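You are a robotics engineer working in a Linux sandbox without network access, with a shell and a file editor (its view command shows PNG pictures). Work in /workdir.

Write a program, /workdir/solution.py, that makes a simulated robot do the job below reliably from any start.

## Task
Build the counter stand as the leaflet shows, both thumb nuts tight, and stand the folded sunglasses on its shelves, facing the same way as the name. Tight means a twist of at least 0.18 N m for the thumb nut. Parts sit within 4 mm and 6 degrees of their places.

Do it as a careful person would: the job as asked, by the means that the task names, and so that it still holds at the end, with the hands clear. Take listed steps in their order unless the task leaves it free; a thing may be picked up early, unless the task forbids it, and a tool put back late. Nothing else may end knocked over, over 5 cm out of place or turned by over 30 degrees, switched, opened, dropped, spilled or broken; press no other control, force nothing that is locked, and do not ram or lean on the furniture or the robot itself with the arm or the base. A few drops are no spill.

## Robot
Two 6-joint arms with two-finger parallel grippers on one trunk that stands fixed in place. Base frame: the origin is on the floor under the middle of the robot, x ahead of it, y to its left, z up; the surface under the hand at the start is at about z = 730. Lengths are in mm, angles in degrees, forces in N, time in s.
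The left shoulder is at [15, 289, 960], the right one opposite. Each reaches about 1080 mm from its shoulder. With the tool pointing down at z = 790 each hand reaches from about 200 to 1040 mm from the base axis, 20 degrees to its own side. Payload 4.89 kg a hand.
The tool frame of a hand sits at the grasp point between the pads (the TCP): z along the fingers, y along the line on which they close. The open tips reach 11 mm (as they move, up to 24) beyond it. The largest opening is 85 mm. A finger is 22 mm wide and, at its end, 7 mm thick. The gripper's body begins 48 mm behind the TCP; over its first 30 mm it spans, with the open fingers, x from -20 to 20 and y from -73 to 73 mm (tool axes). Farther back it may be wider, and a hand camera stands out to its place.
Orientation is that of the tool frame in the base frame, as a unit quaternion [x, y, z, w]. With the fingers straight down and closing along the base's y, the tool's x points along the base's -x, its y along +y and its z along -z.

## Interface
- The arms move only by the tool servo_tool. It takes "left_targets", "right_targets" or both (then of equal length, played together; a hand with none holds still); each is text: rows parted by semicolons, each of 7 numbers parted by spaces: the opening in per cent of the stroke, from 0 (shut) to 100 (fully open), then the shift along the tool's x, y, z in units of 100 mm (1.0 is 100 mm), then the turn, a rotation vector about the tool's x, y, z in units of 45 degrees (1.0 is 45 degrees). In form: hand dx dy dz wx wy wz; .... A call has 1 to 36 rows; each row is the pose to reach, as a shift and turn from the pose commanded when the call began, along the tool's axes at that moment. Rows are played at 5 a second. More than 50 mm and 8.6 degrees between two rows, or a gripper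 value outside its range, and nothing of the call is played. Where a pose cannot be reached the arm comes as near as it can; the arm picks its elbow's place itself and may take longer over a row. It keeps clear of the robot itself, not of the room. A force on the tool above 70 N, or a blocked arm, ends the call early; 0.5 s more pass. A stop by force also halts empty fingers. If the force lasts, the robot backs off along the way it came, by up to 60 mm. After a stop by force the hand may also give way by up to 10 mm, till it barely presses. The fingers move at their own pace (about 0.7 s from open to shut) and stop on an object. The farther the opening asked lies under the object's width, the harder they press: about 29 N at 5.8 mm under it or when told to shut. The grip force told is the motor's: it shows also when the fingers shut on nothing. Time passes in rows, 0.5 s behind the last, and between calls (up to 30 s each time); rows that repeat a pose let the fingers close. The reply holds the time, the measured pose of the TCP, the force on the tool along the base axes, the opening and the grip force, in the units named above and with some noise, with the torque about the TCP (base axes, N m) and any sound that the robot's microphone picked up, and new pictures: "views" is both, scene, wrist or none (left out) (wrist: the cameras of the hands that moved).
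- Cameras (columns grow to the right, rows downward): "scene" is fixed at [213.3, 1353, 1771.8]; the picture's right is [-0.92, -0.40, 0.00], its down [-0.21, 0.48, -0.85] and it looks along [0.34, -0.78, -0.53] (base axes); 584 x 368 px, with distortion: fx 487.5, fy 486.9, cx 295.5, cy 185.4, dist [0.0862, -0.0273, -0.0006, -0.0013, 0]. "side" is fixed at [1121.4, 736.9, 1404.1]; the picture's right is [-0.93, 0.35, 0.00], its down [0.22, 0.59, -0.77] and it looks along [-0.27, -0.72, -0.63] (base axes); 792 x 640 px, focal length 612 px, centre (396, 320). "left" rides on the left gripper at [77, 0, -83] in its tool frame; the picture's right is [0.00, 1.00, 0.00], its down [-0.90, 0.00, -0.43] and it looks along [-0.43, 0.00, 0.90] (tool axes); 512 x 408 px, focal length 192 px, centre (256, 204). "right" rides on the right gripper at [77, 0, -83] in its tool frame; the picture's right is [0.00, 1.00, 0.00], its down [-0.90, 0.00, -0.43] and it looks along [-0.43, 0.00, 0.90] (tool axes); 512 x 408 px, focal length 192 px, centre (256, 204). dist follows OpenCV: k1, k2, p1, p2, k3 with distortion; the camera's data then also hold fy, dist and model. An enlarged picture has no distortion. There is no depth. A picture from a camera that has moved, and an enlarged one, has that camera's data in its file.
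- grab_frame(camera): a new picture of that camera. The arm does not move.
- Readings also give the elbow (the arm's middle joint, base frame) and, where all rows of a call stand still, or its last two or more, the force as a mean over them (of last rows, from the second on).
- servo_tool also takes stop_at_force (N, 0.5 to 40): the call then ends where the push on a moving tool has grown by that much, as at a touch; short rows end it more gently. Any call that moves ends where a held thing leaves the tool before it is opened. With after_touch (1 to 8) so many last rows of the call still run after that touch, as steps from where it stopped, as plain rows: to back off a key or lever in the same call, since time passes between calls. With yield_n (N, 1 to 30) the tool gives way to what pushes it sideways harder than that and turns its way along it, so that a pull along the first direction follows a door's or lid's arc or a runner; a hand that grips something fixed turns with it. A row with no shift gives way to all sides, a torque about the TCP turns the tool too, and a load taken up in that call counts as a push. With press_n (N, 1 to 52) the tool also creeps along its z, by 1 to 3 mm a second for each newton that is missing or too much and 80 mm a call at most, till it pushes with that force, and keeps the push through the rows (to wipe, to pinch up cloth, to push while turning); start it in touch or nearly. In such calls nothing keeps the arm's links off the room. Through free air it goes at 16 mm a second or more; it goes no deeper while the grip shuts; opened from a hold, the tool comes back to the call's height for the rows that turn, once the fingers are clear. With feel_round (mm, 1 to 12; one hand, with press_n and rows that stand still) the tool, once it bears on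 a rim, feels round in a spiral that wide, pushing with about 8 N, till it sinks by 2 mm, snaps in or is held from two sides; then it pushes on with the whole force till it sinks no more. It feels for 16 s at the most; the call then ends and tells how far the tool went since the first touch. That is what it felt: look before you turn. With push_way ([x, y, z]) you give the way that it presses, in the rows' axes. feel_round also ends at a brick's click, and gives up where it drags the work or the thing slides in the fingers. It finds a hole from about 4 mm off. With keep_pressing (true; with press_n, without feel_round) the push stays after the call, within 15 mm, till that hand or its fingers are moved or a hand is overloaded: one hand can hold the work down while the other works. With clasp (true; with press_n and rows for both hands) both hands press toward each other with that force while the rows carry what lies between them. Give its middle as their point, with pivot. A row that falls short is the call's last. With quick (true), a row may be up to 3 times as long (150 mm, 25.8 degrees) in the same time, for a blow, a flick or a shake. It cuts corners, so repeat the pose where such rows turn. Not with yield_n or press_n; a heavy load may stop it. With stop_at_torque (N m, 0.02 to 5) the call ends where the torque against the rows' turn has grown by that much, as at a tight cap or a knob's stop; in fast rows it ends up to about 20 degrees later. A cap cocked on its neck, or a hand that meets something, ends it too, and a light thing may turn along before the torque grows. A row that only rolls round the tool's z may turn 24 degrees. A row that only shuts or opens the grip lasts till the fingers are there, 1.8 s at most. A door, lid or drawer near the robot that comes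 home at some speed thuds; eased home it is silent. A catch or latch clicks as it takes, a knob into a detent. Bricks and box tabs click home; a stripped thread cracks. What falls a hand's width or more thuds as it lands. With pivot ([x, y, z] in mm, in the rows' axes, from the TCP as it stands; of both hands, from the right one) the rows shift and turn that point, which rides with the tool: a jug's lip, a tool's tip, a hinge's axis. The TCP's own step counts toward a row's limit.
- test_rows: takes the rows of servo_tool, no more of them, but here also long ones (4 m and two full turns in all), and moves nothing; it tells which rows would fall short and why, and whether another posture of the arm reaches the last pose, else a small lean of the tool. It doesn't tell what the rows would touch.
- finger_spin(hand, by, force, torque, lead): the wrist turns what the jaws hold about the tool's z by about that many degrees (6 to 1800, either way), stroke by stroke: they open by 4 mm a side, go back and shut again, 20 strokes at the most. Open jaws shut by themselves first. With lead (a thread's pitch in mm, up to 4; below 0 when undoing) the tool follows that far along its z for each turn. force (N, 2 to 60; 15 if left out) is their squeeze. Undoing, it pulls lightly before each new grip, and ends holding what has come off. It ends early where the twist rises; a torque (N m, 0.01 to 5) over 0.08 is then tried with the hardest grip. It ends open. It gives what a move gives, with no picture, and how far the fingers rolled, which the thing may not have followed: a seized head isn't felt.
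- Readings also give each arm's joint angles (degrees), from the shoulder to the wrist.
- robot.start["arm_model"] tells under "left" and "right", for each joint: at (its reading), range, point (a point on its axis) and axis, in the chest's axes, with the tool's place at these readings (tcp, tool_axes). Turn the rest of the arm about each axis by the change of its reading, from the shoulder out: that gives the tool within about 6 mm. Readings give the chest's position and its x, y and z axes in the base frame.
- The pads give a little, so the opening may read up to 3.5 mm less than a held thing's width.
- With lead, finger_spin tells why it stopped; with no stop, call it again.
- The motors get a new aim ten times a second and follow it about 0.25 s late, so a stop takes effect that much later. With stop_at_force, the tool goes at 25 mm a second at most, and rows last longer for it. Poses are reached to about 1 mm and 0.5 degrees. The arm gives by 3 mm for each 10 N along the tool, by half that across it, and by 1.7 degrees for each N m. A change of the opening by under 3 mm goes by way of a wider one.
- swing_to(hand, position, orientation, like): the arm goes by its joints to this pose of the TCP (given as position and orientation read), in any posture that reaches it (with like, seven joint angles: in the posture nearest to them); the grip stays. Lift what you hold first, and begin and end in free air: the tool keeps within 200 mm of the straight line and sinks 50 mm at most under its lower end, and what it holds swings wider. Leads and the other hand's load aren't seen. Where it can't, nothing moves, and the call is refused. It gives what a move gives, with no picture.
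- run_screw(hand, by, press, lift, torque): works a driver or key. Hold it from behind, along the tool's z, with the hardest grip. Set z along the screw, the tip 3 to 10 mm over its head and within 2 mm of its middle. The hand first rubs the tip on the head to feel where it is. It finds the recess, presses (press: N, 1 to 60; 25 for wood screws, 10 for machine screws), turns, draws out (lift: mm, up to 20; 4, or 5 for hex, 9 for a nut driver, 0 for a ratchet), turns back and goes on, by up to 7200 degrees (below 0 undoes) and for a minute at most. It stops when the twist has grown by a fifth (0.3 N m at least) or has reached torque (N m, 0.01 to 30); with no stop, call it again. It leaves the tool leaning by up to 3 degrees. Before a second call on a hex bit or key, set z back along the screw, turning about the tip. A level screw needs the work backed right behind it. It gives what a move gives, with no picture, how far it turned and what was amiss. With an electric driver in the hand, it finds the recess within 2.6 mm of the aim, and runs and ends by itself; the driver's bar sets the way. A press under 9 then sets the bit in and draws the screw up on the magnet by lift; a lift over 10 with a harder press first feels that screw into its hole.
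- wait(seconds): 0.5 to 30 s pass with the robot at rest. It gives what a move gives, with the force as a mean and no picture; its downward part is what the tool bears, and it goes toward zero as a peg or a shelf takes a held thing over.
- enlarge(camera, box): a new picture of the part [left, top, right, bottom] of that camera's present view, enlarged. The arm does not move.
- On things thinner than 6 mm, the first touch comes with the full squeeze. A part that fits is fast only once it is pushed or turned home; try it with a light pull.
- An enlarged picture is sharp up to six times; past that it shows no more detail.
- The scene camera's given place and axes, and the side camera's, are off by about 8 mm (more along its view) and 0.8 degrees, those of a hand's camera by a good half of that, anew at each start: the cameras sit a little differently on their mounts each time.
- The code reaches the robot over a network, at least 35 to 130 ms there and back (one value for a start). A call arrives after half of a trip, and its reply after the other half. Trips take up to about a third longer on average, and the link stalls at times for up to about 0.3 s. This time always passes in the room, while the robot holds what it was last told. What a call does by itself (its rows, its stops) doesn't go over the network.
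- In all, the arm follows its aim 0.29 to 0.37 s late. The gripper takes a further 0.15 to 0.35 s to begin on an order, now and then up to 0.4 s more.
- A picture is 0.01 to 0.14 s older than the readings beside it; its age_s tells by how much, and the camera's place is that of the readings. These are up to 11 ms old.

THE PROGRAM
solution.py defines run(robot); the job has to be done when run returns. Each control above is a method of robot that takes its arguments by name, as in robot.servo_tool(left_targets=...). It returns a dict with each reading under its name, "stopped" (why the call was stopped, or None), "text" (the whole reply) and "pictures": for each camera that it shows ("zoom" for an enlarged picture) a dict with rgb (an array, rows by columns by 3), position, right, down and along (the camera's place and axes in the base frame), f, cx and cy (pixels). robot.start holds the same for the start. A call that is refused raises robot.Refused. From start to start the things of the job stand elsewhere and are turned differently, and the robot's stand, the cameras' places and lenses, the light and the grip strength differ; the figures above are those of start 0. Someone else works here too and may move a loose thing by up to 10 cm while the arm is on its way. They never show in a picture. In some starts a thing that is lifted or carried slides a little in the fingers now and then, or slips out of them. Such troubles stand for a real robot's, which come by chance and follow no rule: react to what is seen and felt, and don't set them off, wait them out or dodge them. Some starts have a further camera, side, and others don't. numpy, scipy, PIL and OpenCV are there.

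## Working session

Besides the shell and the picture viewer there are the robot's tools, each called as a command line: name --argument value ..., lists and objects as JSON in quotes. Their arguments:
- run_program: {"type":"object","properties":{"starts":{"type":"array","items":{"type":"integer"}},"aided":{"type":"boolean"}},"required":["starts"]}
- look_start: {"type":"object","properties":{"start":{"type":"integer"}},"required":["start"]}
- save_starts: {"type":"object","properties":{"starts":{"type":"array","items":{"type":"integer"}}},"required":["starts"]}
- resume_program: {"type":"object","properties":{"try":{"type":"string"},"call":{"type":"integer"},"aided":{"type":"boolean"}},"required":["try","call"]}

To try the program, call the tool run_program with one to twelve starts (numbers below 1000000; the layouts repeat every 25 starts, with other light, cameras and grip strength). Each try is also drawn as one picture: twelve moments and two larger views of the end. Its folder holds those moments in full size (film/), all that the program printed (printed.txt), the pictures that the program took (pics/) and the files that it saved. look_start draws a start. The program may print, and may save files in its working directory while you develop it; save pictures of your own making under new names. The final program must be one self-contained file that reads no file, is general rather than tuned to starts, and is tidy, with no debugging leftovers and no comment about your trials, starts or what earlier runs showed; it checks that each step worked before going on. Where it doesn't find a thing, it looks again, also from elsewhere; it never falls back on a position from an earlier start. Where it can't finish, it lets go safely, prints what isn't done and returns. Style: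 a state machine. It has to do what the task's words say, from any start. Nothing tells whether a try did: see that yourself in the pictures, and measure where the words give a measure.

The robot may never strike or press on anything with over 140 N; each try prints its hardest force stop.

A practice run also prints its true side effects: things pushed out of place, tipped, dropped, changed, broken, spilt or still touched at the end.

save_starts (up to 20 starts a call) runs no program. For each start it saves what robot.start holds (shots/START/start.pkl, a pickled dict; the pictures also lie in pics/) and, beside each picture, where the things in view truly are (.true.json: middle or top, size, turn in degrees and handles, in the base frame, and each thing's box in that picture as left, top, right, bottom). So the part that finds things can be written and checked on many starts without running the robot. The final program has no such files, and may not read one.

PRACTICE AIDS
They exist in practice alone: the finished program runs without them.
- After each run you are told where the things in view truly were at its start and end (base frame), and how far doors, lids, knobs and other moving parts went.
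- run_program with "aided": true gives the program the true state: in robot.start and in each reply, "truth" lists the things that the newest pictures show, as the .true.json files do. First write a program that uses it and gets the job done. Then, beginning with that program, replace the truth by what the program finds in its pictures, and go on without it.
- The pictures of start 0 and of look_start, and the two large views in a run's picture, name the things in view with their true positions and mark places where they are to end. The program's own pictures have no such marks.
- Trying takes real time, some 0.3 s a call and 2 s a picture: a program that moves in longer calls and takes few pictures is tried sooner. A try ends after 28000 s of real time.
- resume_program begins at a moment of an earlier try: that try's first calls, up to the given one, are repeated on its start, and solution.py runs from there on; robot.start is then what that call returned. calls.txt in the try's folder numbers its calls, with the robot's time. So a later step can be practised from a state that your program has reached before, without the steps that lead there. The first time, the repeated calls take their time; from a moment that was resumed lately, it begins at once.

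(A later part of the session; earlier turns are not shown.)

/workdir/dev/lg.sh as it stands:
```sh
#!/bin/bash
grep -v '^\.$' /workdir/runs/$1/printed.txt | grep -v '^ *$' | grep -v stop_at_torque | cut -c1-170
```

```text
truly, at the start (base frame, mm): concrete foot middle [877.0, -65.0, 748.0], turned 96.0 degrees; short maple post middle [796.0, 369.0, 787.0], turned -79.0 degrees; small shelf middle [752.0, -398.0, 740.0], turned -131.0 degrees; sample sunglasses middle [643.0, 37.0, 752.0], turned -86.0 degrees; long maple post middle [813.0, 281.0, 814.0], turned -79.0 degrees; small shelf middle [946.0, -379.0, 740.0], turned 67.0 degrees; sample sunglasses middle [686.0, -95.0, 751.0], turned -87.0 degrees; grooved upright middle [870.0, 383.0, 825.0], turned -79.0 degrees; grooved upright middle [886.0, 295.0, 825.0], turned 101.0 degrees; mirror panel middle [955.0, 353.0, 801.0], turned -79.0 degrees; name board middle [1092.0, -254.0, 746.0], turned -130.0 degrees; thumb nut middle [750.0, 61.0, 738.0], turned -53.0 degrees; thumb nut middle [703.0, -214.0, 738.0], turned -103.0 degrees; drilled block middle [875.0, 338.0, 743.0], turned -79.0 degrees; white sample sunglasses right temple middle [700.0, -99.0, 756.0], turned to 87.6 degrees (shut 88.0, open 0.0); white sample sunglasses left temple middle [694.0, -91.0, 756.0], turned to 88.0 degrees (shut 88.0, open 0.0)
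truly, at the end (base frame, mm): concrete foot middle [877.0, -65.0, 748.0], turned 96.0 degrees; short maple post middle [893.0, -152.0, 789.0], turned 6.0 degrees; small shelf middle [915.0, -149.0, 818.0], turned 96.0 degrees; sample sunglasses middle [936.0, -147.0, 835.0], turned 97.0 degrees; long maple post middle [875.0, 23.0, 816.0], turned -174.0 degrees; small shelf middle [897.0, 26.0, 873.0], turned 96.0 degrees; sample sunglasses middle [917.0, 29.0, 889.0], turned 96.0 degrees; grooved upright middle [822.0, -8.0, 827.0], turned -84.0 degrees; grooved upright middle [836.0, -132.0, 827.0], turned 97.0 degrees; mirror panel middle [828.0, -71.0, 831.0], turned -84.0 degrees; name board middle [829.0, -69.0, 920.0], turned 96.0 degrees; thumb nut middle [895.0, -152.0, 836.0], turned -79.0 degrees; thumb nut middle [877.0, 23.0, 891.0], turned -25.0 degrees
truly, parts that move: white sample sunglasses right temple turns from 88 (shut) to 0 (open) degrees: 87.6 at the start, 87.6 to 88 on the way, 87.6 at the end; white sample sunglasses left temple turns from 88 (shut) to 0 (open) degrees: 88 at the start, 88 to 88 on the way, 88 at the end; orange sample sunglasses right temple turns from 88 (shut) to 0 (open) degrees: 87.6 at the start, 87.6 to 88 on the way, 87.6 at the end; orange sample sunglasses left temple turns from 88 (shut) to 0 (open) degrees: 88 at the start, 88 to 88 on the way, 88 at the end
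lasses stand on it.
                                                                                                                                                                                                                                                                                                                                                                                                                                                                                                                                                                                                                                                                                                                                                                                                                                                                                                                                                                                                                                                                                                                                                                                                                                                                                                                                                                                                                                                                                                                                                                                                                                                                                                                                                                                                                                                                                                                                                                                                                                                                                
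t=1930 done 12/12 rss 204 cpu 321
287 mount: the shelf slipped out of the hand
287 recover shelf
293 search shelf
457 mount: the shelf slipped out of the hand
457 recover shelf
463 search shelf
865 mount: the nut slipped out of the hand
865 recover nut
871 search nut
1334 mount: the upright does not go into its place
1334 recover upright
1513 mount: the upright does not go into its place
1513 recover upright
1624 mount: the mirror has shifted in the hand
1624 recover mirror

start 103: the program ran to its end; ended at 1232 s after 624 calls; force stops 0; side effects: none; picture: runs/022_start103/film.png
truly, at the start (base frame, mm): concrete foot middle [852.0, -107.0, 748.0], turned -90.0 degrees; short maple post middle [779.0, 290.0, 787.0], turned -95.0 degrees; small shelf middle [761.0, -425.0, 740.0], turned -175.0 degrees; sample sunglasses middle [703.0, -25.0, 752.0], turned -104.0 degrees; long maple post middle [770.0, 200.0, 814.0], turned -95.0 degrees; small shelf middle [1024.0, -129.0, 740.0], turned 39.0 degrees; sample sunglasses middle [665.0, -204.0, 751.0], turned -121.0 degrees; grooved upright middle [853.0, 283.0, 825.0], turned -95.0 degrees; grooved upright middle [845.0, 193.0, 825.0], turned 85.0 degrees; mirror panel middle [927.0, 231.0, 801.0], turned -95.0 degrees; name board middle [1049.0, -285.0, 746.0], turned 4.0 degrees; thumb nut middle [745.0, -242.0, 738.0], turned 127.0 degrees; thumb nut middle [841.0, -333.0, 738.0], turned -108.0 degrees; drilled block middle [846.0, 239.0, 743.0], turned -95.0 degrees; white sample sunglasses right temple middle [675.0, -214.0, 756.0], turned to 87.6 degrees (shut 88.0, open 0.0); white sample sunglasses left temple middle [674.0, -205.0, 756.0], turned to 88.0 degrees (shut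 88.0, open 0.0)
truly, at the end (base frame, mm): concrete foot middle [852.0, -107.0, 748.0], turned -90.0 degrees; short maple post middle [845.0, -19.0, 789.0], turned -180.0 degrees; small shelf middle [823.0, -19.0, 818.0], turned -90.0 degrees; sample sunglasses middle [802.0, -18.0, 835.0], turned -89.0 degrees; long maple post middle [845.0, -194.0, 816.0], turned 0.0 degrees; small shelf middle [823.0, -194.0, 873.0], turned -89.0 degrees; sample sunglasses middle [802.0, -196.0, 889.0], turned -89.0 degrees; grooved upright middle [900.0, -44.0, 827.0], turned -90.0 degrees; grooved upright middle [901.0, -168.0, 827.0], turned 91.0 degrees; mirror panel middle [900.0, -107.0, 831.0], turned -89.0 degrees; name board middle [900.0, -107.0, 920.0], turned -90.0 degrees; thumb nut middle [843.0, -194.0, 891.0], turned 111.0 degrees; thumb nut middle [843.0, -19.0, 836.0], turned 171.0 degrees
truly, parts that move: white sample sunglasses right temple turns from 88 (shut) to 0 (open) degrees: 87.6 at the start, 87.6 to 88 on the way, 87.6 at the end; white sample sunglasses left temple turns from 88 (shut) to 0 (open) degrees: 88 at the start, 88 to 88 on the way, 88 at the end; orange sample sunglasses left temple turns from 88 (shut) to 0 (open) degrees: 88 at the start, 88 to 88 on the way, 88 at the end; orange sample sunglasses right temple turns from 88 (shut) to 0 (open) degrees: 87.6 at the start, 87.6 to 88 on the way, 87.6 at the end
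7] | true [-1.2 -0.7 -1.1] yaw -1 tilt 0
     #133 measure board q0.92 a0.56 s1.89 shift [ 0.1  0.2 -0.4] [-0.4 -0.  -0.2] | true [-0.6 -0.4  0.8] yaw -1 tilt 0
     #134 measure orange glasses q0.67 a0.46 s1.58 shift [-0.5 -0.4  0.4] [-1.3  0.4 -0.1] | true [0.7 0.2 0.5] yaw 0 tilt 2
     #135 measure white glasses q0.68 a0.44 s1.69 shift [-0.2  1.  -0.8] [ 2.  -0.5 -0.4] | true [-0.5 -0.9 -0.7] yaw -1 tilt 1
The stand is built and the sunglasses stand on it.
                                                                                                                                                                                                                                                                                                                                                                                                                                                                                                                                                                                                                                                                                                                                                                                                                                                                                                                                                                                                                                                                                                                                                                                                                                                                                                                                                                                                                                                                                                                                                                                                                                                                                                                                                                                                                                                                                                                                                                                                               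                                                                 
t=1232 done 12/12 rss 210 cpu 179

start 106: the program ran to its end; ended at 1145 s after 615 calls; force stops 0; side effects: none; picture: runs/022_start106/film.png
truly, at the start (base frame, mm): concrete foot middle [882.0, -125.0, 748.0], turned -100.0 degrees; short maple post middle [677.0, 276.0, 787.0], turned -93.0 degrees; small shelf middle [774.0, -444.0, 740.0], turned -76.0 degrees; sample sunglasses middle [724.0, 43.0, 752.0], turned -61.0 degrees; long maple post middle [673.0, 186.0, 814.0], turned -93.0 degrees; small shelf middle [897.0, -429.0, 740.0], turned -94.0 degrees; sample sunglasses middle [731.0, -262.0, 751.0], turned -97.0 degrees; grooved upright middle [752.0, 273.0, 825.0], turned -93.0 degrees; grooved upright middle [748.0, 183.0, 825.0], turned 87.0 degrees; mirror panel middle [828.0, 224.0, 801.0], turned -93.0 degrees; name board middle [1038.0, -437.0, 746.0], turned -9.0 degrees; thumb nut middle [733.0, -147.0, 738.0], turned -175.0 degrees; thumb nut middle [642.0, -173.0, 738.0], turned 157.0 degrees; white sample sunglasses right temple middle [745.0, -268.0, 756.0], turned to 87.6 degrees (shut 88.0, open 0.0); white sample sunglasses left temple middle [741.0, -259.0, 756.0], turned to 88.0 degrees (shut 88.0, open 0.0); drilled block middle [747.0, 228.0, 743.0], turned -93.0 degrees
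truly, at the end (base frame, mm): concrete foot middle [882.0, -125.0, 748.0], turned -100.0 degrees; short maple post middle [890.0, -37.0, 789.0], turned -100.0 degrees; small shelf middle [869.0, -33.0, 818.0], turned -100.0 degrees; sample sunglasses middle [847.0, -30.0, 835.0], turned -99.0 degrees; long maple post middle [859.0, -210.0, 816.0], turned -100.0 degrees; small shelf middle [837.0, -206.0, 873.0], turned -100.0 degrees; sample sunglasses middle [818.0, -202.0, 889.0], turned -99.0 degrees; grooved upright middle [939.0, -71.0, 827.0], turned -100.0 degrees; grooved upright middle [918.0, -194.0, 827.0], turned 80.0 degrees; mirror panel middle [928.0, -133.0, 831.0], turned -100.0 degrees; name board middle [929.0, -132.0, 920.0], turned -100.0 degrees; thumb nut middle [858.0, -210.0, 891.0], turned -20.0 degrees; thumb nut middle [889.0, -36.0, 836.0], turned -150.0 degrees
truly, parts that move: white sample sunglasses right temple turns from 88 (shut) to 0 (open) degrees: 87.6 at the start, 87.6 to 88 on the way, 87.6 at the end; white sample sunglasses left temple turns from 88 (shut) to 0 (open) degrees: 88 at the start, 88 to 88 on the way, 88 at the end; orange sample sunglasses right temple turns from 88 (shut) to 0 (open) degrees: 87.6 at the start, 87.6 to 88 on the way, 87.6 at the end; orange sample sunglasses left temple turns from 88 (shut) to 0 (open) degrees: 88 at the start, 88 to 88 on the way, 88 at the end
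 | true [-1.1 -0.1 -0.4] yaw -1 tilt 0
     #127 measure board q0.91 a0.54 s1.77 shift [-0.4 -0.1 -0.7] [-0.9 -0.1  0.2] | true [-0.4 -0.1  0.4] yaw -0 tilt 0
     #128 measure orange glasses q0.73 a0.54 s1.49 shift [-0.3  0.4  0.1] [ 1.1 -0.1 -0.1] | true [-0.3 -0.8  0.9] yaw 0 tilt 2
     #129 measure white glasses q0.79 a0.45 s1.60 shift [ 0.4  0.3 -0.2] [ 0.8  0.1 -0.1] | true [-0.2  0.4 -1.2] yaw 0 tilt 1
The stand is built and the sunglasses stand on it.
                                                                                                                                                                                                                                                                                                                                                                                                                                                                                                                                                                                                                                                                                                                                                                                                                                                                                                                                                                                                                                                                                                                                                                                                                                                                                                                                                                                                                                                                                                                                                                                                                                                                                                                                                                                                                                                                                                                                                                                                               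                                                                 
t=1145 done 12/12 rss 210 cpu 162

start 110: the program ran to its end; ended at 1147 s after 592 calls; force stops 0; side effects: none; picture: runs/022_start110/film.png
truly, at the start (base frame, mm): concrete foot middle [811.0, -24.0, 748.0], turned -81.0 degrees; short maple post middle [756.0, 318.0, 787.0], turned -72.0 degrees; small shelf middle [981.0, -71.0, 740.0], turned 106.0 degrees; sample sunglasses middle [669.0, 80.0, 752.0], turned -77.0 degrees; long maple post middle [785.0, 232.0, 814.0], turned -72.0 degrees; small shelf middle [881.0, -360.0, 740.0], turned 148.0 degrees; sample sunglasses middle [653.0, -101.0, 751.0], turned -75.0 degrees; grooved upright middle [828.0, 341.0, 825.0], turned -72.0 degrees; grooved upright middle [856.0, 256.0, 825.0], turned 108.0 degrees; mirror panel middle [916.0, 323.0, 801.0], turned -72.0 degrees; name board middle [1038.0, -386.0, 746.0], turned -107.0 degrees; thumb nut middle [704.0, -343.0, 738.0], turned 154.0 degrees; thumb nut middle [755.0, -263.0, 738.0], turned -9.0 degrees; white sample sunglasses left temple middle [661.0, -95.0, 756.0], turned to 88.0 degrees (shut 88.0, open 0.0); white sample sunglasses right temple middle [668.0, -101.0, 756.0], turned to 87.6 degrees (shut 88.0, open 0.0); orange sample sunglasses left temple middle [676.0, 85.0, 757.0], turned to 88.0 degrees (shut 88.0, open 0.0)
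truly, at the end (base frame, mm): concrete foot middle [811.0, -24.0, 748.0], turned -81.0 degrees; short maple post middle [791.0, 62.0, 789.0], turned -81.0 degrees; small shelf middle [794.0, -116.0, 873.0], turned -82.0 degrees; sample sunglasses middle [747.0, 56.0, 835.0], turned -83.0 degrees; long maple post middle [816.0, -112.0, 816.0], turned -81.0 degrees; small shelf middle [770.0, 58.0, 818.0], turned -82.0 degrees; sample sunglasses middle [775.0, -119.0, 889.0], turned -81.0 degrees; grooved upright middle [849.0, 44.0, 827.0], turned -82.0 degrees; grooved upright middle [867.0, -79.0, 827.0], turned 99.0 degrees; mirror panel middle [858.0, -17.0, 831.0], turned -81.0 degrees; name board middle [858.0, -17.0, 920.0], turned -81.0 degrees; thumb nut middle [790.0, 61.0, 836.0], turned -6.0 degrees; thumb nut middle [814.0, -112.0, 891.0], turned 92.0 degrees
truly, parts that move: white sample sunglasses left temple turns from 88 (shut) to 0 (open) degrees: 88 at the start, 88 to 88 on the way, 88 at the end; white sample sunglasses right temple turns from 88 (shut) to 0 (open) degrees: 87.6 at the start, 87.6 to 88 on the way, 87.6 at the end; orange sample sunglasses left temple turns from 88 (shut) to 0 (open) degrees: 88 at the start, 88 to 88 on the way, 88 at the end; orange sample sunglasses right temple turns from 88 (shut) to 0 (open) degrees: 87.6 at the start, 87.6 to 87.6 on the way, 87.6 at the end
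  0.6] | true [-0.5  0.3 -0.4] yaw 0 tilt 0
     #124 measure board q0.95 a0.69 s1.68 shift [ 0.5 -0.8 -0.2] [-1.1 -0.2 -0.1] | true [0.8 0.4 0.2] yaw 0 tilt 0
     #125 measure orange glasses q0.78 a0.59 s1.49 shift [ 0.7 -0.3 -0.2] [ 0.9  0.2 -0.2] | true [0.  1.4 1. ] yaw -0 tilt 2
     #126 measure white glasses q0.79 a0.50 s1.61 shift [ 0.6 -0.2 -0.8] [ 0.5 -0.2 -0.2] | true [ 0.8  0.1 -0.9] yaw -0 tilt 1
The stand is built and the sunglasses stand on it.
                                                                                                                                                                                                                                                                                                                                                                                                                                                                                                                                                                                                                                                                                                                                                                                                                                                                                                                                                                                                                                                                                                                                                                                                                                                                                                                                                                                                                                                                                                                                                                                                                                                                                                                                                                                                                                                                                                                                                                                                               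                                                                 
t=1147 done 12/12 rss 207 cpu 163

start 113: the program ran to its end; ended at 1180 s after 614 calls; force stops 0; side effects: none; picture: runs/022_start113/film.png
truly, at the start (base frame, mm): concrete foot middle [852.0, -59.0, 748.0], turned -91.0 degrees; short maple post middle [767.0, 261.0, 787.0], turned -67.0 degrees; small shelf middle [748.0, -479.0, 740.0], turned -5.0 degrees; sample sunglasses middle [714.0, -53.0, 752.0], turned -86.0 degrees; long maple post middle [802.0, 179.0, 814.0], turned -67.0 degrees; small shelf middle [1050.0, -390.0, 740.0], turned -111.0 degrees; sample sunglasses middle [664.0, -154.0, 751.0], turned -103.0 degrees; grooved upright middle [836.0, 291.0, 825.0], turned -67.0 degrees; grooved upright middle [871.0, 208.0, 825.0], turned 113.0 degrees; mirror panel middle [926.0, 279.0, 801.0], turned -67.0 degrees; name board middle [1037.0, -149.0, 746.0], turned 72.0 degrees; thumb nut middle [840.0, -333.0, 738.0], turned -179.0 degrees; thumb nut middle [723.0, -366.0, 738.0], turned 132.0 degrees; white sample sunglasses right temple middle [677.0, -161.0, 756.0], turned to 87.6 degrees (shut 88.0, open 0.0); white sample sunglasses left temple middle [674.0, -152.0, 756.0], turned to 88.0 degrees (shut 88.0, open 0.0); orange sample sunglasses right temple middle [729.0, -56.0, 757.0], turned to 87.6 degrees (shut 88.0, open 0.0)
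truly, at the end (base frame, mm): concrete foot middle [852.0, -59.0, 748.0], turned -91.0 degrees; short maple post middle [847.0, 29.0, 789.0], turned -91.0 degrees; small shelf middle [825.0, 29.0, 818.0], turned -90.0 degrees; sample sunglasses middle [803.0, 30.0, 835.0], turned -91.0 degrees; long maple post middle [843.0, -147.0, 816.0], turned -1.0 degrees; small shelf middle [821.0, -147.0, 873.0], turned -91.0 degrees; sample sunglasses middle [799.0, -145.0, 889.0], turned -90.0 degrees; grooved upright middle [901.0, 2.0, 827.0], turned -91.0 degrees; grooved upright middle [899.0, -123.0, 827.0], turned 89.0 degrees; mirror panel middle [901.0, -61.0, 831.0], turned -91.0 degrees; name board middle [900.0, -60.0, 920.0], turned -91.0 degrees; thumb nut middle [846.0, 29.0, 836.0], turned 135.0 degrees; thumb nut middle [841.0, -148.0, 891.0], turned -164.0 degrees
truly, parts that move: white sample sunglasses right temple turns from 88 (shut) to 0 (open) degrees: 87.6 at the start, 87.6 to 88 on the way, 87.6 at the end; white sample sunglasses left temple turns from 88 (shut) to 0 (open) degrees: 88 at the start, 88 to 88 on the way, 88 at the end; orange sample sunglasses right temple turns from 88 (shut) to 0 (open) degrees: 87.6 at the start, 87.5 to 87.6 on the way, 87.5 at the end; orange sample sunglasses left temple turns from 88 (shut) to 0 (open) degrees: 88 at the start, 88 to 88 on the way, 88 at the end
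 [ 0. -0. -0.] | true [ 0.2 -0.6 -0. ] yaw 0 tilt 0
     #132 measure board q0.90 a0.60 s1.89 shift [-0.3 -0.  -0.1] [-0.4 -0.   0. ] | true [0.1 0.1 0.1] yaw 0 tilt 0
     #133 measure orange glasses q0.78 a0.58 s1.54 shift [0.8 0.4 0.7] [0.8 0.6 0. ] | true [ 0.2  1.2 -0.2] yaw 0 tilt 2
     #134 measure white glasses q0.81 a0.54 s1.64 shift [0.3 0.4 0.9] [ 1.6 -0.9 -0.2] | true [ 0.3  0.  -1.7] yaw 1 tilt 1
The stand is built and the sunglasses stand on it.
                                                                                                                                                                                                                                                                                                                                                                                                                                                                                                                                                                                                                                                                                                                                                                                                                                                                                                                                                                                                                                                                                                                                                                                                                                                                                                                                                                                                                                                                                                                                                                                                                                                                                                                                                                                                                                                                                                                                                                                                               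                                                                 
t=1180 done 12/12 rss 212 cpu 181

start 115: the program ran to its end; ended at 1130 s after 593 calls; force stops 0; side effects: none; picture: runs/022_start115/film.png
truly, at the start (base frame, mm): concrete foot middle [893.0, -100.0, 748.0], turned -78.0 degrees; short maple post middle [697.0, 288.0, 787.0], turned -93.0 degrees; small shelf middle [765.0, -440.0, 740.0], turned -58.0 degrees; sample sunglasses middle [733.0, 62.0, 752.0], turned -77.0 degrees; long maple post middle [692.0, 199.0, 814.0], turned -93.0 degrees; small shelf middle [951.0, -414.0, 740.0], turned -105.0 degrees; sample sunglasses middle [678.0, -145.0, 751.0], turned -130.0 degrees; grooved upright middle [772.0, 284.0, 825.0], turned -93.0 degrees; grooved upright middle [767.0, 195.0, 825.0], turned 87.0 degrees; mirror panel middle [848.0, 235.0, 801.0], turned -93.0 degrees; name board middle [1099.0, -220.0, 746.0], turned -156.0 degrees; thumb nut middle [725.0, -268.0, 738.0], turned -16.0 degrees; thumb nut middle [673.0, -311.0, 738.0], turned 138.0 degrees; white sample sunglasses right temple middle [687.0, -157.0, 756.0], turned to 87.6 degrees (shut 88.0, open 0.0); white sample sunglasses left temple middle [687.0, -148.0, 756.0], turned to 88.0 degrees (shut 88.0, open 0.0); orange sample sunglasses left temple middle [741.0, 68.0, 757.0], turned to 88.0 degrees (shut 88.0, open 0.0)
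truly, at the end (base frame, mm): concrete foot middle [893.0, -100.0, 748.0], turned -78.0 degrees; short maple post middle [867.0, -15.0, 789.0], turned -168.0 degrees; small shelf middle [883.0, -192.0, 873.0], turned -77.0 degrees; sample sunglasses middle [826.0, -25.0, 835.0], turned -78.0 degrees; long maple post middle [904.0, -187.0, 816.0], turned -78.0 degrees; small shelf middle [846.0, -20.0, 818.0], turned -78.0 degrees; sample sunglasses middle [863.0, -197.0, 889.0], turned -77.0 degrees; grooved upright middle [926.0, -29.0, 827.0], turned -77.0 degrees; grooved upright middle [953.0, -150.0, 827.0], turned 102.0 degrees; mirror panel middle [939.0, -89.0, 831.0], turned -78.0 degrees; name board middle [939.0, -89.0, 920.0], turned -78.0 degrees; thumb nut middle [903.0, -187.0, 891.0], turned -178.0 degrees; thumb nut middle [866.0, -15.0, 836.0], turned 134.0 degrees
truly, parts that move: white sample sunglasses right temple turns from 88 (shut) to 0 (open) degrees: 87.6 at the start, 87.6 to 88 on the way, 87.6 at the end; white sample sunglasses left temple turns from 88 (shut) to 0 (open) degrees: 88 at the start, 88 to 88 on the way, 88 at the end; orange sample sunglasses left temple turns from 88 (shut) to 0 (open) degrees: 88 at the start, 88 to 88 on the way, 88 at the end; orange sample sunglasses right temple turns from 88 (shut) to 0 (open) degrees: 87.6 at the start, 87.6 to 87.6 on the way, 87.6 at the end
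 a0.61 s1.79 shift [-0.6 -0.5 -0.2] [-0.5  0.2  0.1] | true [-0.2  0.6  0.2] yaw -0 tilt 0
     #132 measure orange glasses q0.76 a0.52 s1.44 shift [ 0.4 -0.2 -0.2] [ 0.9  0.6 -0.2] | true [-0.4 -0.3  0.3] yaw 0 tilt 2
     #133 measure white glasses q0.73 a0.49 s1.63 shift [-0.   0.6  0.6] [ 2.3 -0.2 -0.2] | true [ 0.3 -0.4 -1.8] yaw -0 tilt 1
The stand is built and the sunglasses stand on it.
                                                                                                                                                                                                                                                                                                                                                                                                                                                                                                                                                                                                                                                                                                                                                                                                                                                                                                                                                                                                                                                                                                                                                                                                                                                                                                                                                                                                                                                                                                                                                                                                                                                                                                                                                                                                                                                                                                                                                                                                                                                                                
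t=1130 done 12/12 rss 209 cpu 166
742 mount: the upright has shifted in the hand
742 recover upright

start 116: the program ran to its end; ended at 1161 s after 620 calls; force stops 0; side effects: none; picture: runs/022_start116/film.png
truly, at the start (base frame, mm): concrete foot middle [822.0, 32.0, 748.0], turned -101.0 degrees; short maple post middle [756.0, 418.0, 787.0], turned -107.0 degrees; small shelf middle [1040.0, -257.0, 740.0], turned -19.0 degrees; sample sunglasses middle [658.0, 61.0, 752.0], turned -59.0 degrees; long maple post middle [730.0, 332.0, 814.0], turned -107.0 degrees; small shelf middle [824.0, -283.0, 740.0], turned -86.0 degrees; sample sunglasses middle [675.0, -116.0, 751.0], turned -77.0 degrees; grooved upright middle [828.0, 396.0, 825.0], turned -107.0 degrees; grooved upright middle [802.0, 310.0, 825.0], turned 73.0 degrees; mirror panel middle [890.0, 331.0, 801.0], turned -107.0 degrees; name board middle [1022.0, -82.0, 746.0], turned -64.0 degrees; thumb nut middle [673.0, -244.0, 738.0], turned 36.0 degrees; thumb nut middle [883.0, -437.0, 738.0], turned -110.0 degrees; white sample sunglasses right temple middle [689.0, -117.0, 756.0], turned to 87.6 degrees (shut 88.0, open 0.0); white sample sunglasses left temple middle [682.0, -110.0, 756.0], turned to 88.0 degrees (shut 88.0, open 0.0); drilled block middle [812.0, 354.0, 743.0], turned -107.0 degrees
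truly, at the end (base frame, mm): concrete foot middle [822.0, 32.0, 748.0], turned -101.0 degrees; short maple post middle [833.0, 119.0, 789.0], turned -101.0 degrees; small shelf middle [775.0, -48.0, 873.0], turned -100.0 degrees; sample sunglasses middle [791.0, 128.0, 835.0], turned -100.0 degrees; long maple post middle [797.0, -53.0, 816.0], turned 169.0 degrees; small shelf middle [812.0, 123.0, 818.0], turned -101.0 degrees; sample sunglasses middle [755.0, -45.0, 889.0], turned -100.0 degrees; grooved upright middle [881.0, 83.0, 827.0], turned -102.0 degrees; grooved upright middle [857.0, -39.0, 827.0], turned 79.0 degrees; mirror panel middle [869.0, 22.0, 831.0], turned 79.0 degrees; name board middle [869.0, 23.0, 920.0], turned -101.0 degrees; thumb nut middle [832.0, 120.0, 836.0], turned 90.0 degrees; thumb nut middle [796.0, -52.0, 891.0], turned -175.0 degrees
truly, parts that move: white sample sunglasses right temple turns from 88 (shut) to 0 (open) degrees: 87.6 at the start, 87.6 to 88 on the way, 87.6 at the end; white sample sunglasses left temple turns from 88 (shut) to 0 (open) degrees: 88 at the start, 88 to 88 on the way, 88 at the end; orange sample sunglasses right temple turns from 88 (shut) to 0 (open) degrees: 87.6 at the start, 87.6 to 88 on the way, 87.6 at the end; orange sample sunglasses left temple turns from 88 (shut) to 0 (open) degrees: 88 at the start, 88 to 88 on the way, 88 at the end
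| true [-0.9 -0.2 -0.8] yaw 179 tilt 0
     #131 measure board q0.91 a0.54 s1.79 shift [-0.5 -0.3 -0. ] [-0.6  0.   0.1] | true [-0.2  0.1 -0.1] yaw 0 tilt 0
     #132 measure orange glasses q0.78 a0.47 s1.34 shift [ 0.4 -0.1  0.6] [ 1.5  0.6 -0.1] | true [-0.5  1.   0.5] yaw 0 tilt 2
     #133 measure white glasses q0.79 a0.41 s1.64 shift [-0.  -0.2  0.6] [-0.1  0.1  0.3] | true [ 0.3 -0.7 -1.7] yaw -0 tilt 1
The stand is built and the sunglasses stand on it.
                                                                                                                                                                                                                                                                                                                                                                                                                                                                                                                                                                                                                                                                                                                                                                                                                                                                                                                                                                                                                                                                                                                                                                                                                                                                                                                                                                                                                                                                                                                                                                                                                                                                                                                                                                                                                                                                                                                                                                                                               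                                                                 
t=1161 done 12/12 rss 217 cpu 186

start 119: the program ran to its end; ended at 1193 s after 608 calls; force stops 0; side effects: none; picture: runs/022_start119/film.png
truly, at the start (base frame, mm): concrete foot middle [825.0, 22.0, 748.0], turned -92.0 degrees; short maple post middle [719.0, 422.0, 787.0], turned -114.0 degrees; small shelf middle [1002.0, -97.0, 740.0], turned 12.0 degrees; sample sunglasses middle [699.0, 84.0, 752.0], turned -97.0 degrees; long maple post middle [682.0, 340.0, 814.0], turned -114.0 degrees; small shelf middle [1047.0, -292.0, 740.0], turned 90.0 degrees; sample sunglasses middle [669.0, -126.0, 751.0], turned -127.0 degrees; grooved upright middle [787.0, 391.0, 825.0], turned -114.0 degrees; grooved upright middle [750.0, 309.0, 825.0], turned 66.0 degrees; mirror panel middle [840.0, 318.0, 801.0], turned -114.0 degrees; name board middle [921.0, -334.0, 746.0], turned 127.0 degrees; thumb nut middle [640.0, 147.0, 738.0], turned -128.0 degrees; thumb nut middle [788.0, -266.0, 738.0], turned -108.0 degrees; orange sample sunglasses left temple middle [709.0, 86.0, 757.0], turned to 88.0 degrees (shut 88.0, open 0.0); orange sample sunglasses right temple middle [713.0, 78.0, 757.0], turned to 87.6 degrees (shut 88.0, open 0.0); drilled block middle [766.0, 352.0, 743.0], turned -114.0 degrees
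truly, at the end (base frame, mm): concrete foot middle [825.0, 22.0, 748.0], turned -92.0 degrees; short maple post middle [820.0, 111.0, 789.0], turned -92.0 degrees; small shelf middle [792.0, -64.0, 873.0], turned -92.0 degrees; sample sunglasses middle [778.0, 113.0, 835.0], turned -91.0 degrees; long maple post middle [814.0, -65.0, 816.0], turned 178.0 degrees; small shelf middle [799.0, 112.0, 818.0], turned -92.0 degrees; sample sunglasses middle [772.0, -64.0, 889.0], turned -92.0 degrees; grooved upright middle [874.0, 83.0, 827.0], turned -92.0 degrees; grooved upright middle [870.0, -41.0, 827.0], turned 88.0 degrees; mirror panel middle [872.0, 20.0, 831.0], turned -92.0 degrees; name board middle [873.0, 20.0, 920.0], turned -92.0 degrees; thumb nut middle [819.0, 111.0, 836.0], turned 63.0 degrees; thumb nut middle [812.0, -65.0, 891.0], turned 16.0 degrees
truly, parts that move: orange sample sunglasses left temple turns from 88 (shut) to 0 (open) degrees: 88 at the start, 88 to 88 on the way, 88 at the end; orange sample sunglasses right temple turns from 88 (shut) to 0 (open) degrees: 87.6 at the start, 87.6 to 87.9 on the way, 87.6 at the end; white sample sunglasses right temple turns from 88 (shut) to 0 (open) degrees: 87.6 at the start, 87.6 to 88 on the way, 87.6 at the end; white sample sunglasses left temple turns from 88 (shut) to 0 (open) degrees: 88 at the start, 88 to 88 on the way, 88 at the end
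1.3] | true [-0.8 -0.6 -1. ] yaw 1 tilt 0
     #130 measure board q0.91 a0.55 s1.76 shift [ 0.  -0.5  0.1] [-0.5 -0.2 -0.1] | true [ 0.6 -0.4 -0.1] yaw 0 tilt 0
     #131 measure orange glasses q0.71 a0.53 s1.61 shift [-0.1  0.1  0.1] [ 1.  -0.2 -0.3] | true [0.6 0.3 0.9] yaw 1 tilt 2
     #132 measure white glasses q0.68 a0.42 s1.66 shift [-0.1 -0.4 -0.1] [ 0.2 -0.7 -0.3] | true [ 0.2 -0.6 -1.4] yaw -0 tilt 1
The stand is built and the sunglasses stand on it.
                                                                                                                                                                                                                                                                                                                                                                                                                                                                                                                                                                                                                                                                                                                                                                                                                                                                                                                                                                                                                                                                                                                                                                                                                                                                                                                                                                                                                                                                                                                                                                                                                                                                                                                                                                                                                                                                                                                                                                                                               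                                                                 
t=1194 done 12/12 rss 215 cpu 176
```

```bash
cd /workdir && cat dev/fin.py | head -30; python3 dev/fin.py '022*' | cut -c1-220; dev/lg.sh 022_start101 | awk '/APPROACH upright/{f=1} f' | head -90 | cut -c1-150
```

```text
import pickle,glob,sys,numpy as np
np.set_printoptions(precision=1,suppress=True,linewidth=200)
for r in sorted(glob.glob('/workdir/runs/'+sys.argv[1])):
    try: C,P=pickle.load(open(r+'/cases.pkl','rb'))
    except Exception: continue
    if C[-1]['state']!='inspect': continue
    T=P[len(P)-1]['truth']; T2=P[len(P)-2]['truth']
    if len(T2)>len(T): T=T2
    F=[p for n,p,w in C[-1]['things'] if n=='foot'][0]
    f=[t for t in T if t['name']=='concrete foot']
    out=[]
    for t in T:
        if t['name'] in('sample sunglasses','small shelf','thumb nut','name board','mirror panel'):
            p=np.linalg.inv(F)@[*t['centre'],1]; yaw=(t['yaw']-np.degrees(np.arctan2(F[1,0],F[0,0]))+180)%360-180
            out.append((t['name'][:7],p[0]>0,'%s %s %s t%d'%(t['name'].split()[-1][:4],p[:3],'' if 'nut' in t['name'] else 'y%.0f'%yaw,t['tilt'])))
    print(r[-12:],' | '.join(o[2] for o in sorted(out) if o[0] in sys.argv[2]))
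1132 APPROACH upright
     #101 measure upright q0.95 a0.82 s0.57 shift [-2.7 -1.1 -2.7] [-0.  -0.8  0. ] | true [-0.4  2.5  2.7] yaw 0 tilt 0
1138 TAKE upright
     #102 measure upright q0.96 a0.83 s0.57 shift [-0.8 -0.3  1.1] [ 0.  -0.2 -0. ] | true [-0.9  3.6  1.6] yaw 0 tilt 0
     clasp w 18.0 24.2 F [0.2 0.  0.7]
     plan upright left seat 0.1 spot (0, 0, 162) w 18 skew 0 lean 30 cpu 0
1150 MOUNT upright
     #103 measure upright q0.88 a0.69 s1.58 shift [ 2.  -0.3 -0.1] [ 1.5 -0.6  2.9] | true [0.5 1.4 3.5] yaw 3 tilt 1
     #104 measure upright q0.86 a0.68 s1.58 shift [ 2.  -0.3 -0. ] [ 1.5 -0.6  2.8] | true [0.5 1.4 3.5] yaw 3 tilt 1
     #105 measure foot q0.90 a0.79 s0.50 shift [-0.6  0.1  0.6] [ 0. -0. -0.] | true [ 0.   0.2 -0.5] yaw -0 tilt 0
       > the force on the tool changed by as much as was  at [-1.5  0.3 21.7] 0 F [-0.1  0.8  0.8] tz -0.03 w 18.0 23.9 {'stop_at_force': 5}
       > - at [-1.4  0.2 21.6] -0 F [-0.7 -0.1  6.9] tz -0.12 w 18.0 23.6 {'press_n': 8}
       > the force on the tool changed by as much as was  at [ 0.7  1.2 24.6] -0 F [ 0.2 -0.1  1.1] tz 0.03 w 18.0 24.3 {'stop_at_force': 5}
       > - at [ 0.4  1.  24.6] -0 F [-2.2  1.1  8.6] tz 0.01 w 18.0 24.1 {'press_n': 8}
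       > the force on the tool changed by as much as was  at [-1.7 -0.  22. ] -0 F [0.7 0.1 0.2] tz -0.03 w 18.0 23.6 {'stop_at_force': 5}
       > - at [-1.9 -0.1 21.9] -0 F [0.8 0.5 6. ] tz -0.08 w 18.0 23.7 {'press_n': 8}
       > the force on the tool changed by as much as was  at [-0.4 -0.2 21.9] -0 F [-0.8  0.2  0.7] tz 0.03 w 18.0 23.8 {'stop_at_force': 5}
       > - at [-0.2 -0.1 21.7] -0 F [-0.8 -1.3  6.7] tz -0.08 w 18.0 23.6 {'press_n': 8}
       > the force on the tool changed by as much as was  at [-2.6 -0.3 24.7] -0 F [ 1.2 -0.1 -0.3] tz 0.01 w 18.0 24.0 {'stop_at_force': 5}
       > - at [-2.8 -0.3 24.7] -0 F [-0.1  1.1  8.6] tz -0.03 w 18.0 23.7 {'press_n': 8}
       > the force on the tool changed by as much as was  at [-0.5 -0.2 21.6] -0 F [ 0.9 -0.1  0.1] tz -0.01 w 18.0 23.8 {'stop_at_force': 5}
       > - at [-0.9  0.1 21.5] -0 F [1.2 0.5 8.4] tz -0.13 w 18.0 23.8 {'press_n': 8}
       > the force on the tool changed by as much as was  at [-1.5 -2.7 24.5] -0 F [-1.   0.   0.4] tz -0.02 w 18.0 23.6 {'stop_at_force': 5}
       > - at [-1.7 -2.5 24.4] -0 F [-1.  -0.5  7.9] tz -0.01 w 18.0 24.1 {'press_n': 8}
       > the force on the tool changed by as much as was  at [ 0.3  0.1 22. ] -0 F [0.2 0.  0.3] tz -0.07 w 18.0 23.4 {'stop_at_force': 5}
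       > - at [ 0.8 -0.2 21.7] -1 F [-0.4  0.   8.5] tz -0.11 w 18.0 23.7 {'press_n': 8}
       > the force on the tool changed by as much as was  at [-3.9 -0.3 24.4] -0 F [0.4 0.2 0.5] tz 0.01 w 18.0 24.0 {'stop_at_force': 5}
       > - at [-4.4 -0.2 24.5] -0 F [-0.2  0.4  8.6] tz 0.02 w 18.0 23.7 {'press_n': 8}
       > the force on the tool changed by as much as was  at [ 1.  -0.1 21.8] -0 F [1.6 0.3 0.3] tz -0.03 w 18.0 24.0 {'stop_at_force': 5}
       > - at [ 0.8  0.1 21.9] -0 F [1.9 0.5 6.6] tz -0.17 w 18.0 24.2 {'press_n': 8}
       > the force on the tool changed by as much as was  at [-2.   2.7 24.6] 0 F [-0.1  1.   0.8] tz 0.03 w 18.0 23.7 {'stop_at_force': 5}
       > - at [-2.2  2.7 24.6] 0 F [-0.3  0.4  9. ] tz -0.04 w 18.0 24.0 {'press_n': 8}
       > the force on the tool changed by as much as was  at [-1.2 -2.7 25. ] 0 F [-0.2 -0.3  0.7] tz 0.0 w 18.0 24.4 {'stop_at_force': 5}
       > - at [-1.  -2.5 24.9] 0 F [ 0.2 -0.5  7.5] tz 0.02 w 18.0 23.6 {'press_n': 8}
       > the force on the tool changed by as much as was  at [-3.5 -3.2 24.5] -0 F [0.8 0.9 0.7] tz 0.01 w 18.0 23.8 {'stop_at_force': 5}
       > - at [-3.4 -3.2 24.5] -0 F [-0.2  0.6  8.5] tz -0.05 w 18.0 23.5 {'press_n': 8}
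       > the force on the tool changed by as much as was  at [ 0.3  0.1 21.5] -0 F [0.  0.  0.1] tz -0.04 w 18.0 23.9 {'stop_at_force': 5}
       > - at [ 0.8  0.2 21.3] -1 F [ 0.2 -0.8  6.5] tz -0.15 w 18.0 24.0 {'press_n': 8}
       > the force on the tool changed by as much as was  at [-2.6  1.7 24.3] 0 F [-0.4 -0.2  0.5] tz 0.0 w 18.0 23.8 {'stop_at_force': 5}
       > - at [-2.6  1.9 24.2] 0 F [0.5 0.1 8. ] tz 0.0 w 18.0 23.0 {'press_n': 8}
       > the force on the tool changed by as much as was  at [ 2.1 -3.4 24.9] 0 F [-0.4 -1.  -0.1] tz 0.02 w 18.0 24.2 {'stop_at_force': 5}
       > - at [ 2.  -3.4 24.8] 0 F [-0.6 -0.5  5.9] tz 0.0 w 18.0 24.2 {'press_n': 8}
       > the force on the tool changed by as much as was  at [-3.2 -1.9 24.6] -0 F [ 0.3 -0.6  0.8] tz -0.05 w 18.0 23.9 {'stop_at_force': 5}
       > - at [-3.4 -1.8 24.6] -1 F [0.6 0.8 7.5] tz 0.0 w 18.0 24.5 {'press_n': 8}
       > the force on the tool changed by as much as was  at [ 0.3  2.8 24.9] 0 F [1.3 0.5 0.4] tz 0.01 w 18.0 23.9 {'stop_at_force': 5}
       > - at [ 0.3  3.3 24.8] 0 F [ 1.3 -0.2  6.4] tz -0.01 w 18.0 23.6 {'press_n': 8}
       > the force on the tool changed by as much as was  at [-1.  -3.7 24.7] -0 F [-0.6  0.4  0.7] tz 0.0 w 18.0 23.5 {'stop_at_force': 5}
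       > - at [-1.  -4.1 24.7] 0 F [ 0.3 -0.6  9.4] tz 0.0 w 18.0 23.9 {'press_n': 8}
mount: the upright does not go into its place
1334 RECOVER upright
     plan upright left seat 0.5 spot (0, 0, 162) w 18 skew 0 lean 29 cpu 0
1338 MOUNT upright
     #106 measure upright q0.85 a0.64 s1.59 shift [-0.2  0.2 -1.8] [-0.1 -0.5 -0.3] | true [-0.1  0.2  0.4] yaw 3 tilt 1
     #107 measure upright q0.85 a0.64 s1.59 shift [-0.2  0.2 -1.9] [-0.1 -0.5 -0.4] | true [-0.1  0.2  0.3] yaw 3 tilt 1
     #108 measure foot q0.98 a0.53 s0.84 shift [0.  0.  0.4] [ 0.  -0.  -0.1] | true [-0.  -0.3 -0.4] yaw -0 tilt 0
       > the force on the tool changed by as much as was  at [ 0.4  0.2 24.7] -0 F [ 0.8 -0.2  0.4] tz -0.03 w 18.0 24.2 {'stop_at_force': 5}
       > - at [ 0.6  0.  24.5] -0 F [0.3 0.4 7.1] tz -0.11 w 18.0 23.8 {'press_n': 8}
       > the force on the tool changed by as much as was  at [ 0.5 -0.1 24.7] -0 F [ 0.1  0.1 -0.4] tz -0.02 w 18.0 24.2 {'stop_at_force': 5}
       > - at [ 0.3 -0.1 24.5] -0 F [1.1 0.7 8. ] tz -0.15 w 18.0 23.9 {'press_n': 8}
       > the force on the tool changed by as much as was  at [-1.8  0.2 27.3] -0 F [0.1 0.7 1. ] tz 0.02 w 18.0 23.4 {'stop_at_force': 5}
       > - at [-1.7  0.  27.3] -0 F [-0.2 -0.7  8.2] tz 0.0 w 18.0 23.8 {'press_n': 8}
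       > the force on the tool changed by as much as was  at [ 0.3  0.2 24.7] -0 F [0.2 0.6 1.1] tz -0.04 w 18.0 24.0 {'stop_at_force': 5}
       > - at [ 0.4  0.2 24.6] -0 F [-1.3  1.   6.7] tz -0.12 w 18.0 23.7 {'press_n': 8}
       > the force on the tool changed by as much as was  at [-2.7 -1.8 27.5] -0 F [0.5 0.9 0.1] tz 0.0 w 18.0 23.9 {'stop_at_force': 5}
       > - at [-2.2 -1.6 27.5] -0 F [ 0.5 -1.3  7.2] tz 0.02 w 18.0 23.6 {'press_n': 8}
       > the force on the tool changed by as much as was  at [ 0.5  0.4 24.7] -0 F [ 0.1 -0.1 -0.6] tz -0.02 w 18.0 23.4 {'stop_at_force': 5}
       > - at [ 0.6  0.3 24.7] 0 F [ 1.8 -0.5  6.4] tz -0.13 w 18.0 24.1 {'press_n': 8}
       > the force on the tool changed by as much as was  at [-0.1 -2.9 27.5] 0 F [ 0.7 -0.5  0.7] tz -0.01 w 18.0 23.7 {'stop_at_force': 5}
       > - at [-0.3 -2.9 27.4] 0 F [-1.   0.4  6.9] tz -0.01 w 18.0 23.6 {'press_n': 8}
       > the force on the tool changed by as much as was  at [ 3.3 -0.4 27.8] 0 F [-0.3 -0.8 -0.1] tz 0.04 w 18.0 23.6 {'stop_at_force': 5}
       > - at [ 3.2 -0.4 27.8] 0 F [-0.2  0.6  8.1] tz -0.01 w 18.0 23.8 {'press_n': 8}
       > the force on the tool changed by as much as was  at [-4.4 -0.7 27.4] 0 F [-0.1  1.   0.8] tz 0.0 w 18.0 23.5 {'stop_at_force': 5}
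       > - at [-4.2 -1.1 27.3] 0 F [-0.9 -0.3  8.1] tz 0.0 w 18.0 23.7 {'press_n': 8}
       > the force on the tool changed by as much as was  at [ 1.   0.1 24.7] 0 F [ 2.3 -0.1  1.9] tz -0.05 w 18.0 23.6 {'stop_at_force': 5}
       > - at [ 1.2  0.6 24.5] -0 F [1.9 0.3 4.7] tz -0.08 w 18.0 23.7 {'press_n': 8}
       > the force on the tool changed by as much as was  at [-0.9  2.2 27.2] -0 F [-0.3  0.2  1.3] tz 0.01 w 18.0 23.8 {'stop_at_force': 5}
       > - at [-1.1  2.2 27.2] -0 F [-0.6  1.   7.5] tz 0.01 w 18.0 23.9 {'press_n': 8}
       > the force on the tool changed by as much as was  at [ 0.7 -3.4 27.5] -0 F [-1.3  0.1 -0.1] tz -0.01 w 18.0 24.0 {'stop_at_force': 5}
       > - at [ 0.8 -3.2 27.4] -0 F [-0.6 -0.7  7.4] tz -0.03 w 18.0 24.1 {'press_n': 8}
       > the force on the tool changed by as much as was  at [-0.8 -2.4 27.7] 0 F [-0.3  0.3  0.7] tz 0.01 w 18.0 23.7 {'stop_at_force': 5}
       > - at [-0.6 -2.7 27.6] 0 F [0.  0.7 7.7] tz 0.0 w 18.0 23.9 {'press_n': 8}
       > the force on the tool changed by as much as was  at [ 2.   0.6 24.3] -0 F [ 0.9  0.8 -0.2] tz -0.04 w 18.0 24.1 {'stop_at_force': 5}
       > - at [ 2.2  0.4 24.3] -0 F [0.7 0.5 6.1] tz -0.15 w 18.0 24.2 {'press_n': 8}
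       > the force on the tool changed by as much as was  at [-2.   2.9 27.6] -0 F [ 0.2  0.  -0.1] tz -0.03 w 18.0 23.6 {'stop_at_force': 5}
       > - at [-2.4  2.5 27.5] -1 F [1.1 0.4 6.4] tz -0.01 w 18.0 24.0 {'press_n': 8}
       > the force on the tool changed by as much as was  at [ 2.5 -1.9 27.3] 0 F [0.2 0.1 1.3] tz 0.0 w 18.0 23.6 {'stop_at_force': 5}
       > - at [ 2.5 -2.2 27.5] 0 F [0.2 0.6 8.6] tz -0.02 w 18.0 23.8 {'press_n': 8}
       > the force on the tool changed by as much as was  at [-2.  -1.8 27.4] -0 F [ 0.7  0.4 -0.1] tz 0.0 w 18.0 23.1 {'stop_at_force': 5}
       > - at [-2.  -1.9 27.3] -0 F [-0.8  0.7  6.4] tz -0.01 w 18.0 23.4 {'press_n': 8}
       > the force on the tool changed by as much as was  at [ 1.7  4.3 27.7] -0 F [-0.1 -0.6  0.7] tz 0.04 w 18.0 23.8 {'stop_at_force': 5}Traceback (most recent call last):
  File "/workdir/dev/fin.py", line 16, in <module>
    print(r[-12:],' | '.join(o[2] for o in sorted(out) if o[0] in sys.argv[2]))
                  ~~~~~~~~~~^^^^^^^^^^^^^^^^^^^^^^^^^^^^^^^^^^^^^^^^^^^^^^^^^^
  File "/workdir/dev/fin.py", line 16, in <genexpr>
    print(r[-12:],' | '.join(o[2] for o in sorted(out) if o[0] in sys.argv[2]))
                                                                  ~~~~~~~~^^^
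IndexError: list index out of range
```

```bash
cd /workdir && python3 dev/fin.py '022*' 'sample small s' | cut -c1-220; dev/lg.sh 022_start101 | awk '/1513 RECOVER/{f=1} f' | head -42 | cut -c1-150; cd dev; python3 cl.py 022_start101 '[101,103]' 0.9 3 0
```

```text
022_start101 sung [-88.3 -49.7 105. ] y1 t2 | sung [ 88.8 -50.2 158.9] y-0 t1 | shel [-88.  -28.6  88.1] y-0 t2 | shel [ 88.  -29.9 142.9] y-0 t1
022_start103 sung [-89.2 -49.5 104.7] y1 t2 | sung [ 88.8 -50.9 158.8] y1 t1 | shel [-88.  -28.5  87.7] y-0 t2 | shel [ 87.  -29.8 142.8] y1 t2
022_start106 sung [-87.4 -50.2 104.9] y1 t2 | sung [ 87.  -49.6 159. ] y1 t1 | shel [-88.1 -28.   87.9] y-0 t2 | shel [ 87.7 -30.2 143. ] y-0 t1
022_start110 sung [-89.1 -51.  104.9] y-1 t2 | sung [ 88.1 -49.2 159. ] y1 t1 | shel [-87.6 -28.   87.9] y-0 t2 | shel [ 88.  -29.9 143. ] y-0 t1
022_start113 sung [-88.4 -51.  104.9] y0 t2 | sung [ 86.6 -51.4 158.9] y1 t1 | shel [-87.8 -29.   87.9] y1 t2 | shel [ 88.2 -29.4 142.9] y0 t1
022_start115 sung [-87.4 -49.3 104.9] y-0 t2 | sung [ 88.4 -50.  159.1] y1 t1 | shel [-88.  -28.7  87.9] y-0 t2 | shel [ 87.9 -29.4 143.1] y1 t1
022_start116 sung [-88.3 -49.7 104.9] y1 t2 | sung [ 88.4 -50.7 158.9] y1 t1 | shel [-87.5 -28.1  87.9] y0 t2 | shel [ 87.4 -30.5 142.9] y1 t1
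022_start119 sung [-89.1 -49.2 104.8] y1 t2 | sung [ 88.  -49.6 158.9] y-0 t1 | shel [-88.7 -28.2  87.8] y-0 t2 | shel [ 87.4 -29.6 142.9] y-0 t1
022_start123 sung [-88.5 -49.2 105. ] y-1 t2 | sung [ 88.3 -49.9 159.1] y1 t1 | shel [-88.4 -28.1  88. ] y-1 t2 | shel [ 88.5 -29.8 143.1] y1 t1
/022_start98 sung [-88.5 -48.9 104.7] y1 t2 | sung [ 88.3 -49.9 158.9] y-1 t2 | shel [-88.4 -27.9  87.7] y0 t2 | shel [ 87.5 -29.9 142.9] y0 t2
1513 RECOVER upright
     plan upright left seat 1.0 spot (0, 0, 162) w 18 skew 0 lean 29 cpu 1
1517 MOUNT upright
     #109 measure upright q0.91 a0.69 s1.61 shift [ 0.8  0.3 -0.8] [-0.8 -0.9 -1.6] | true [-0.5  0.6  0.7] yaw 1 tilt 1
     #110 measure upright q0.91 a0.69 s1.61 shift [ 0.8  0.3 -0.8] [-0.9 -0.9 -1.7] | true [-0.5  0.6  0.7] yaw 1 tilt 1
     #111 measure foot q0.98 a0.66 s0.90 shift [-0.  -0.1  0.3] [ 0.  -0.  -0.1] | true [-0.1 -0.3 -0.3] yaw -0 tilt 0
       > the force on the tool changed by as much as was  at [-0.5 -0.6 -0. ] 0 F [ 0.6 -0.8 -0.8] tz 0.01 w 18.0 23.8 {'stop_at_force': 5}
1536 RELEASE upright
     #112 measure upright q0.95 a0.74 s1.48 shift [-0.  -0.1  0.2] [0.1 0.  1.5] | true [-0.1  0.5 -0.1] yaw -1 tilt 0
     plan upright left seat 0.1 spot (0, 0, 162) w 18 skew 0 lean 15 cpu 0
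1544 APPROACH upright
     #113 measure upright q0.92 a0.46 s0.61 shift [ 1.5  1.4 -2.2] [0.  0.5 0. ] | true [0.2 0.5 2.2] yaw 0 tilt 0
1550 TAKE upright
     #114 measure upright q0.93 a0.53 s0.64 shift [0.5 0.1 0. ] [0.  0.1 0.1] | true [0.  1.2 2.1] yaw 0 tilt 0
     clasp w 17.8 23.9 F [-0.1 -0.2  0.3]
     plan upright left seat 0.0 spot (0, 0, 162) w 18 skew 0 lean 15 cpu 0
1562 MOUNT upright
     #115 measure upright q0.88 a0.65 s1.57 shift [ 1.  -0.1 -1.8] [-0.1 -0.4 -0.4] | true [-0.2 -0.8  0.4] yaw -0 tilt 1
     #116 measure upright q0.88 a0.66 s1.57 shift [ 1.  -0.1 -1.9] [-0.1 -0.4 -0.4] | true [-0.2 -0.8  0.3] yaw -0 tilt 1
     #117 measure foot q0.94 a0.64 s0.59 shift [-0.2  0.4 -0.2] [ 0.  0. -0.] | true [-0.3 -0.6  0.2] yaw -0 tilt 0
       > the force on the tool changed by as much as was  at [-0.7 -0.1 -0.7] -0 F [-0.2 -0.2  0.7] tz 0.0 w 17.8 23.5 {'stop_at_force': 5}
1583 RELEASE upright
     #118 measure upright q0.92 a0.69 s1.43 shift [-0.9  0.1  0.1] [-0.1  0.2  0.7] | true [-0.5 -0.4 -0.1] yaw -1 tilt 0
     plan mirror left seat 0.4 spot (0, 0, 116) w 4 skew 0 lean 30 cpu 0
1592 APPROACH mirror
     #119 measure mirror q0.97 a0.54 s0.67 shift [0.  0.2 0.2] [-2.7  0.9 -0.1] | true [-0.3 -1.1 -0.2] yaw 1 tilt 3
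1601 TAKE mirror
     #120 measure mirror q0.98 a0.54 s0.59 shift [-0.   0.5 -0. ] [ 0.2 -0.1 -0. ] | true [-0.6 -1.3 -0.1] yaw 1 tilt 3
     clasp w 4.1 20.5 F [0.9 0.  0.4]
     plan mirror left seat 0.2 spot (0, 0, 116) w 4 skew 0 lean 30 cpu 0
1614 MOUNT mirror
     #121 measure mirror q0.80 a0.32 s1.63 shift [-5.4 -0.1  6.4] [0.7 2.2 0.5] | true [-0.7 -1.2  1.2] yaw 180 tilt 2
     #122 measure mirror q0.81 a0.33 s1.63 shift [-5.4 -0.2  6.5] [0.8 2.  0.4] | true [-0.8 -1.3  1.3] yaw 180 tilt 2
mount: the mirror has shifted in the hand
1624 RECOVER mirror
     plan mirror left seat 0.3 spot (0, 0, 116) w 4 skew 0 lean 28 cpu 0
1629 MOUNT mirror
     #123 measure mirror q0.86 a0.34 s1.64 shift [-0.1 -0.   0.3] [ 0.4 -0.   0.2] | true [-1.7 -1.2  0.8] yaw 180 tilt 1
     #124 measure mirror q0.85 a0.34 s1.64 shift [-0.1 -0.   0.3] [ 0.4 -0.   0.2] | true [-1.7 -1.2  0.8] yaw 180 tilt 1
     #125 measure upright q0.86 a0.62 s0.58 shift [ 0.  0. -0.] [-0.   0.1  0.2] | true [0.1 0.4 0.1] yaw 1 tilt 0
     #126 measure upright q0.98 a0.72 s0.41 shift [-0.1 -0.  -0. ] [ 0.  -0.   0.7] | true [-0.4  0.2  0. ] yaw -1 tilt 0
       > the force on the tool changed by as much as was  at [ 0.6 -0.7 -1. ] -0 F [0.6 0.  0.8] tz -0.04 w 4.1 20.7 {'stop_at_force': 5}
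import 1.7
```

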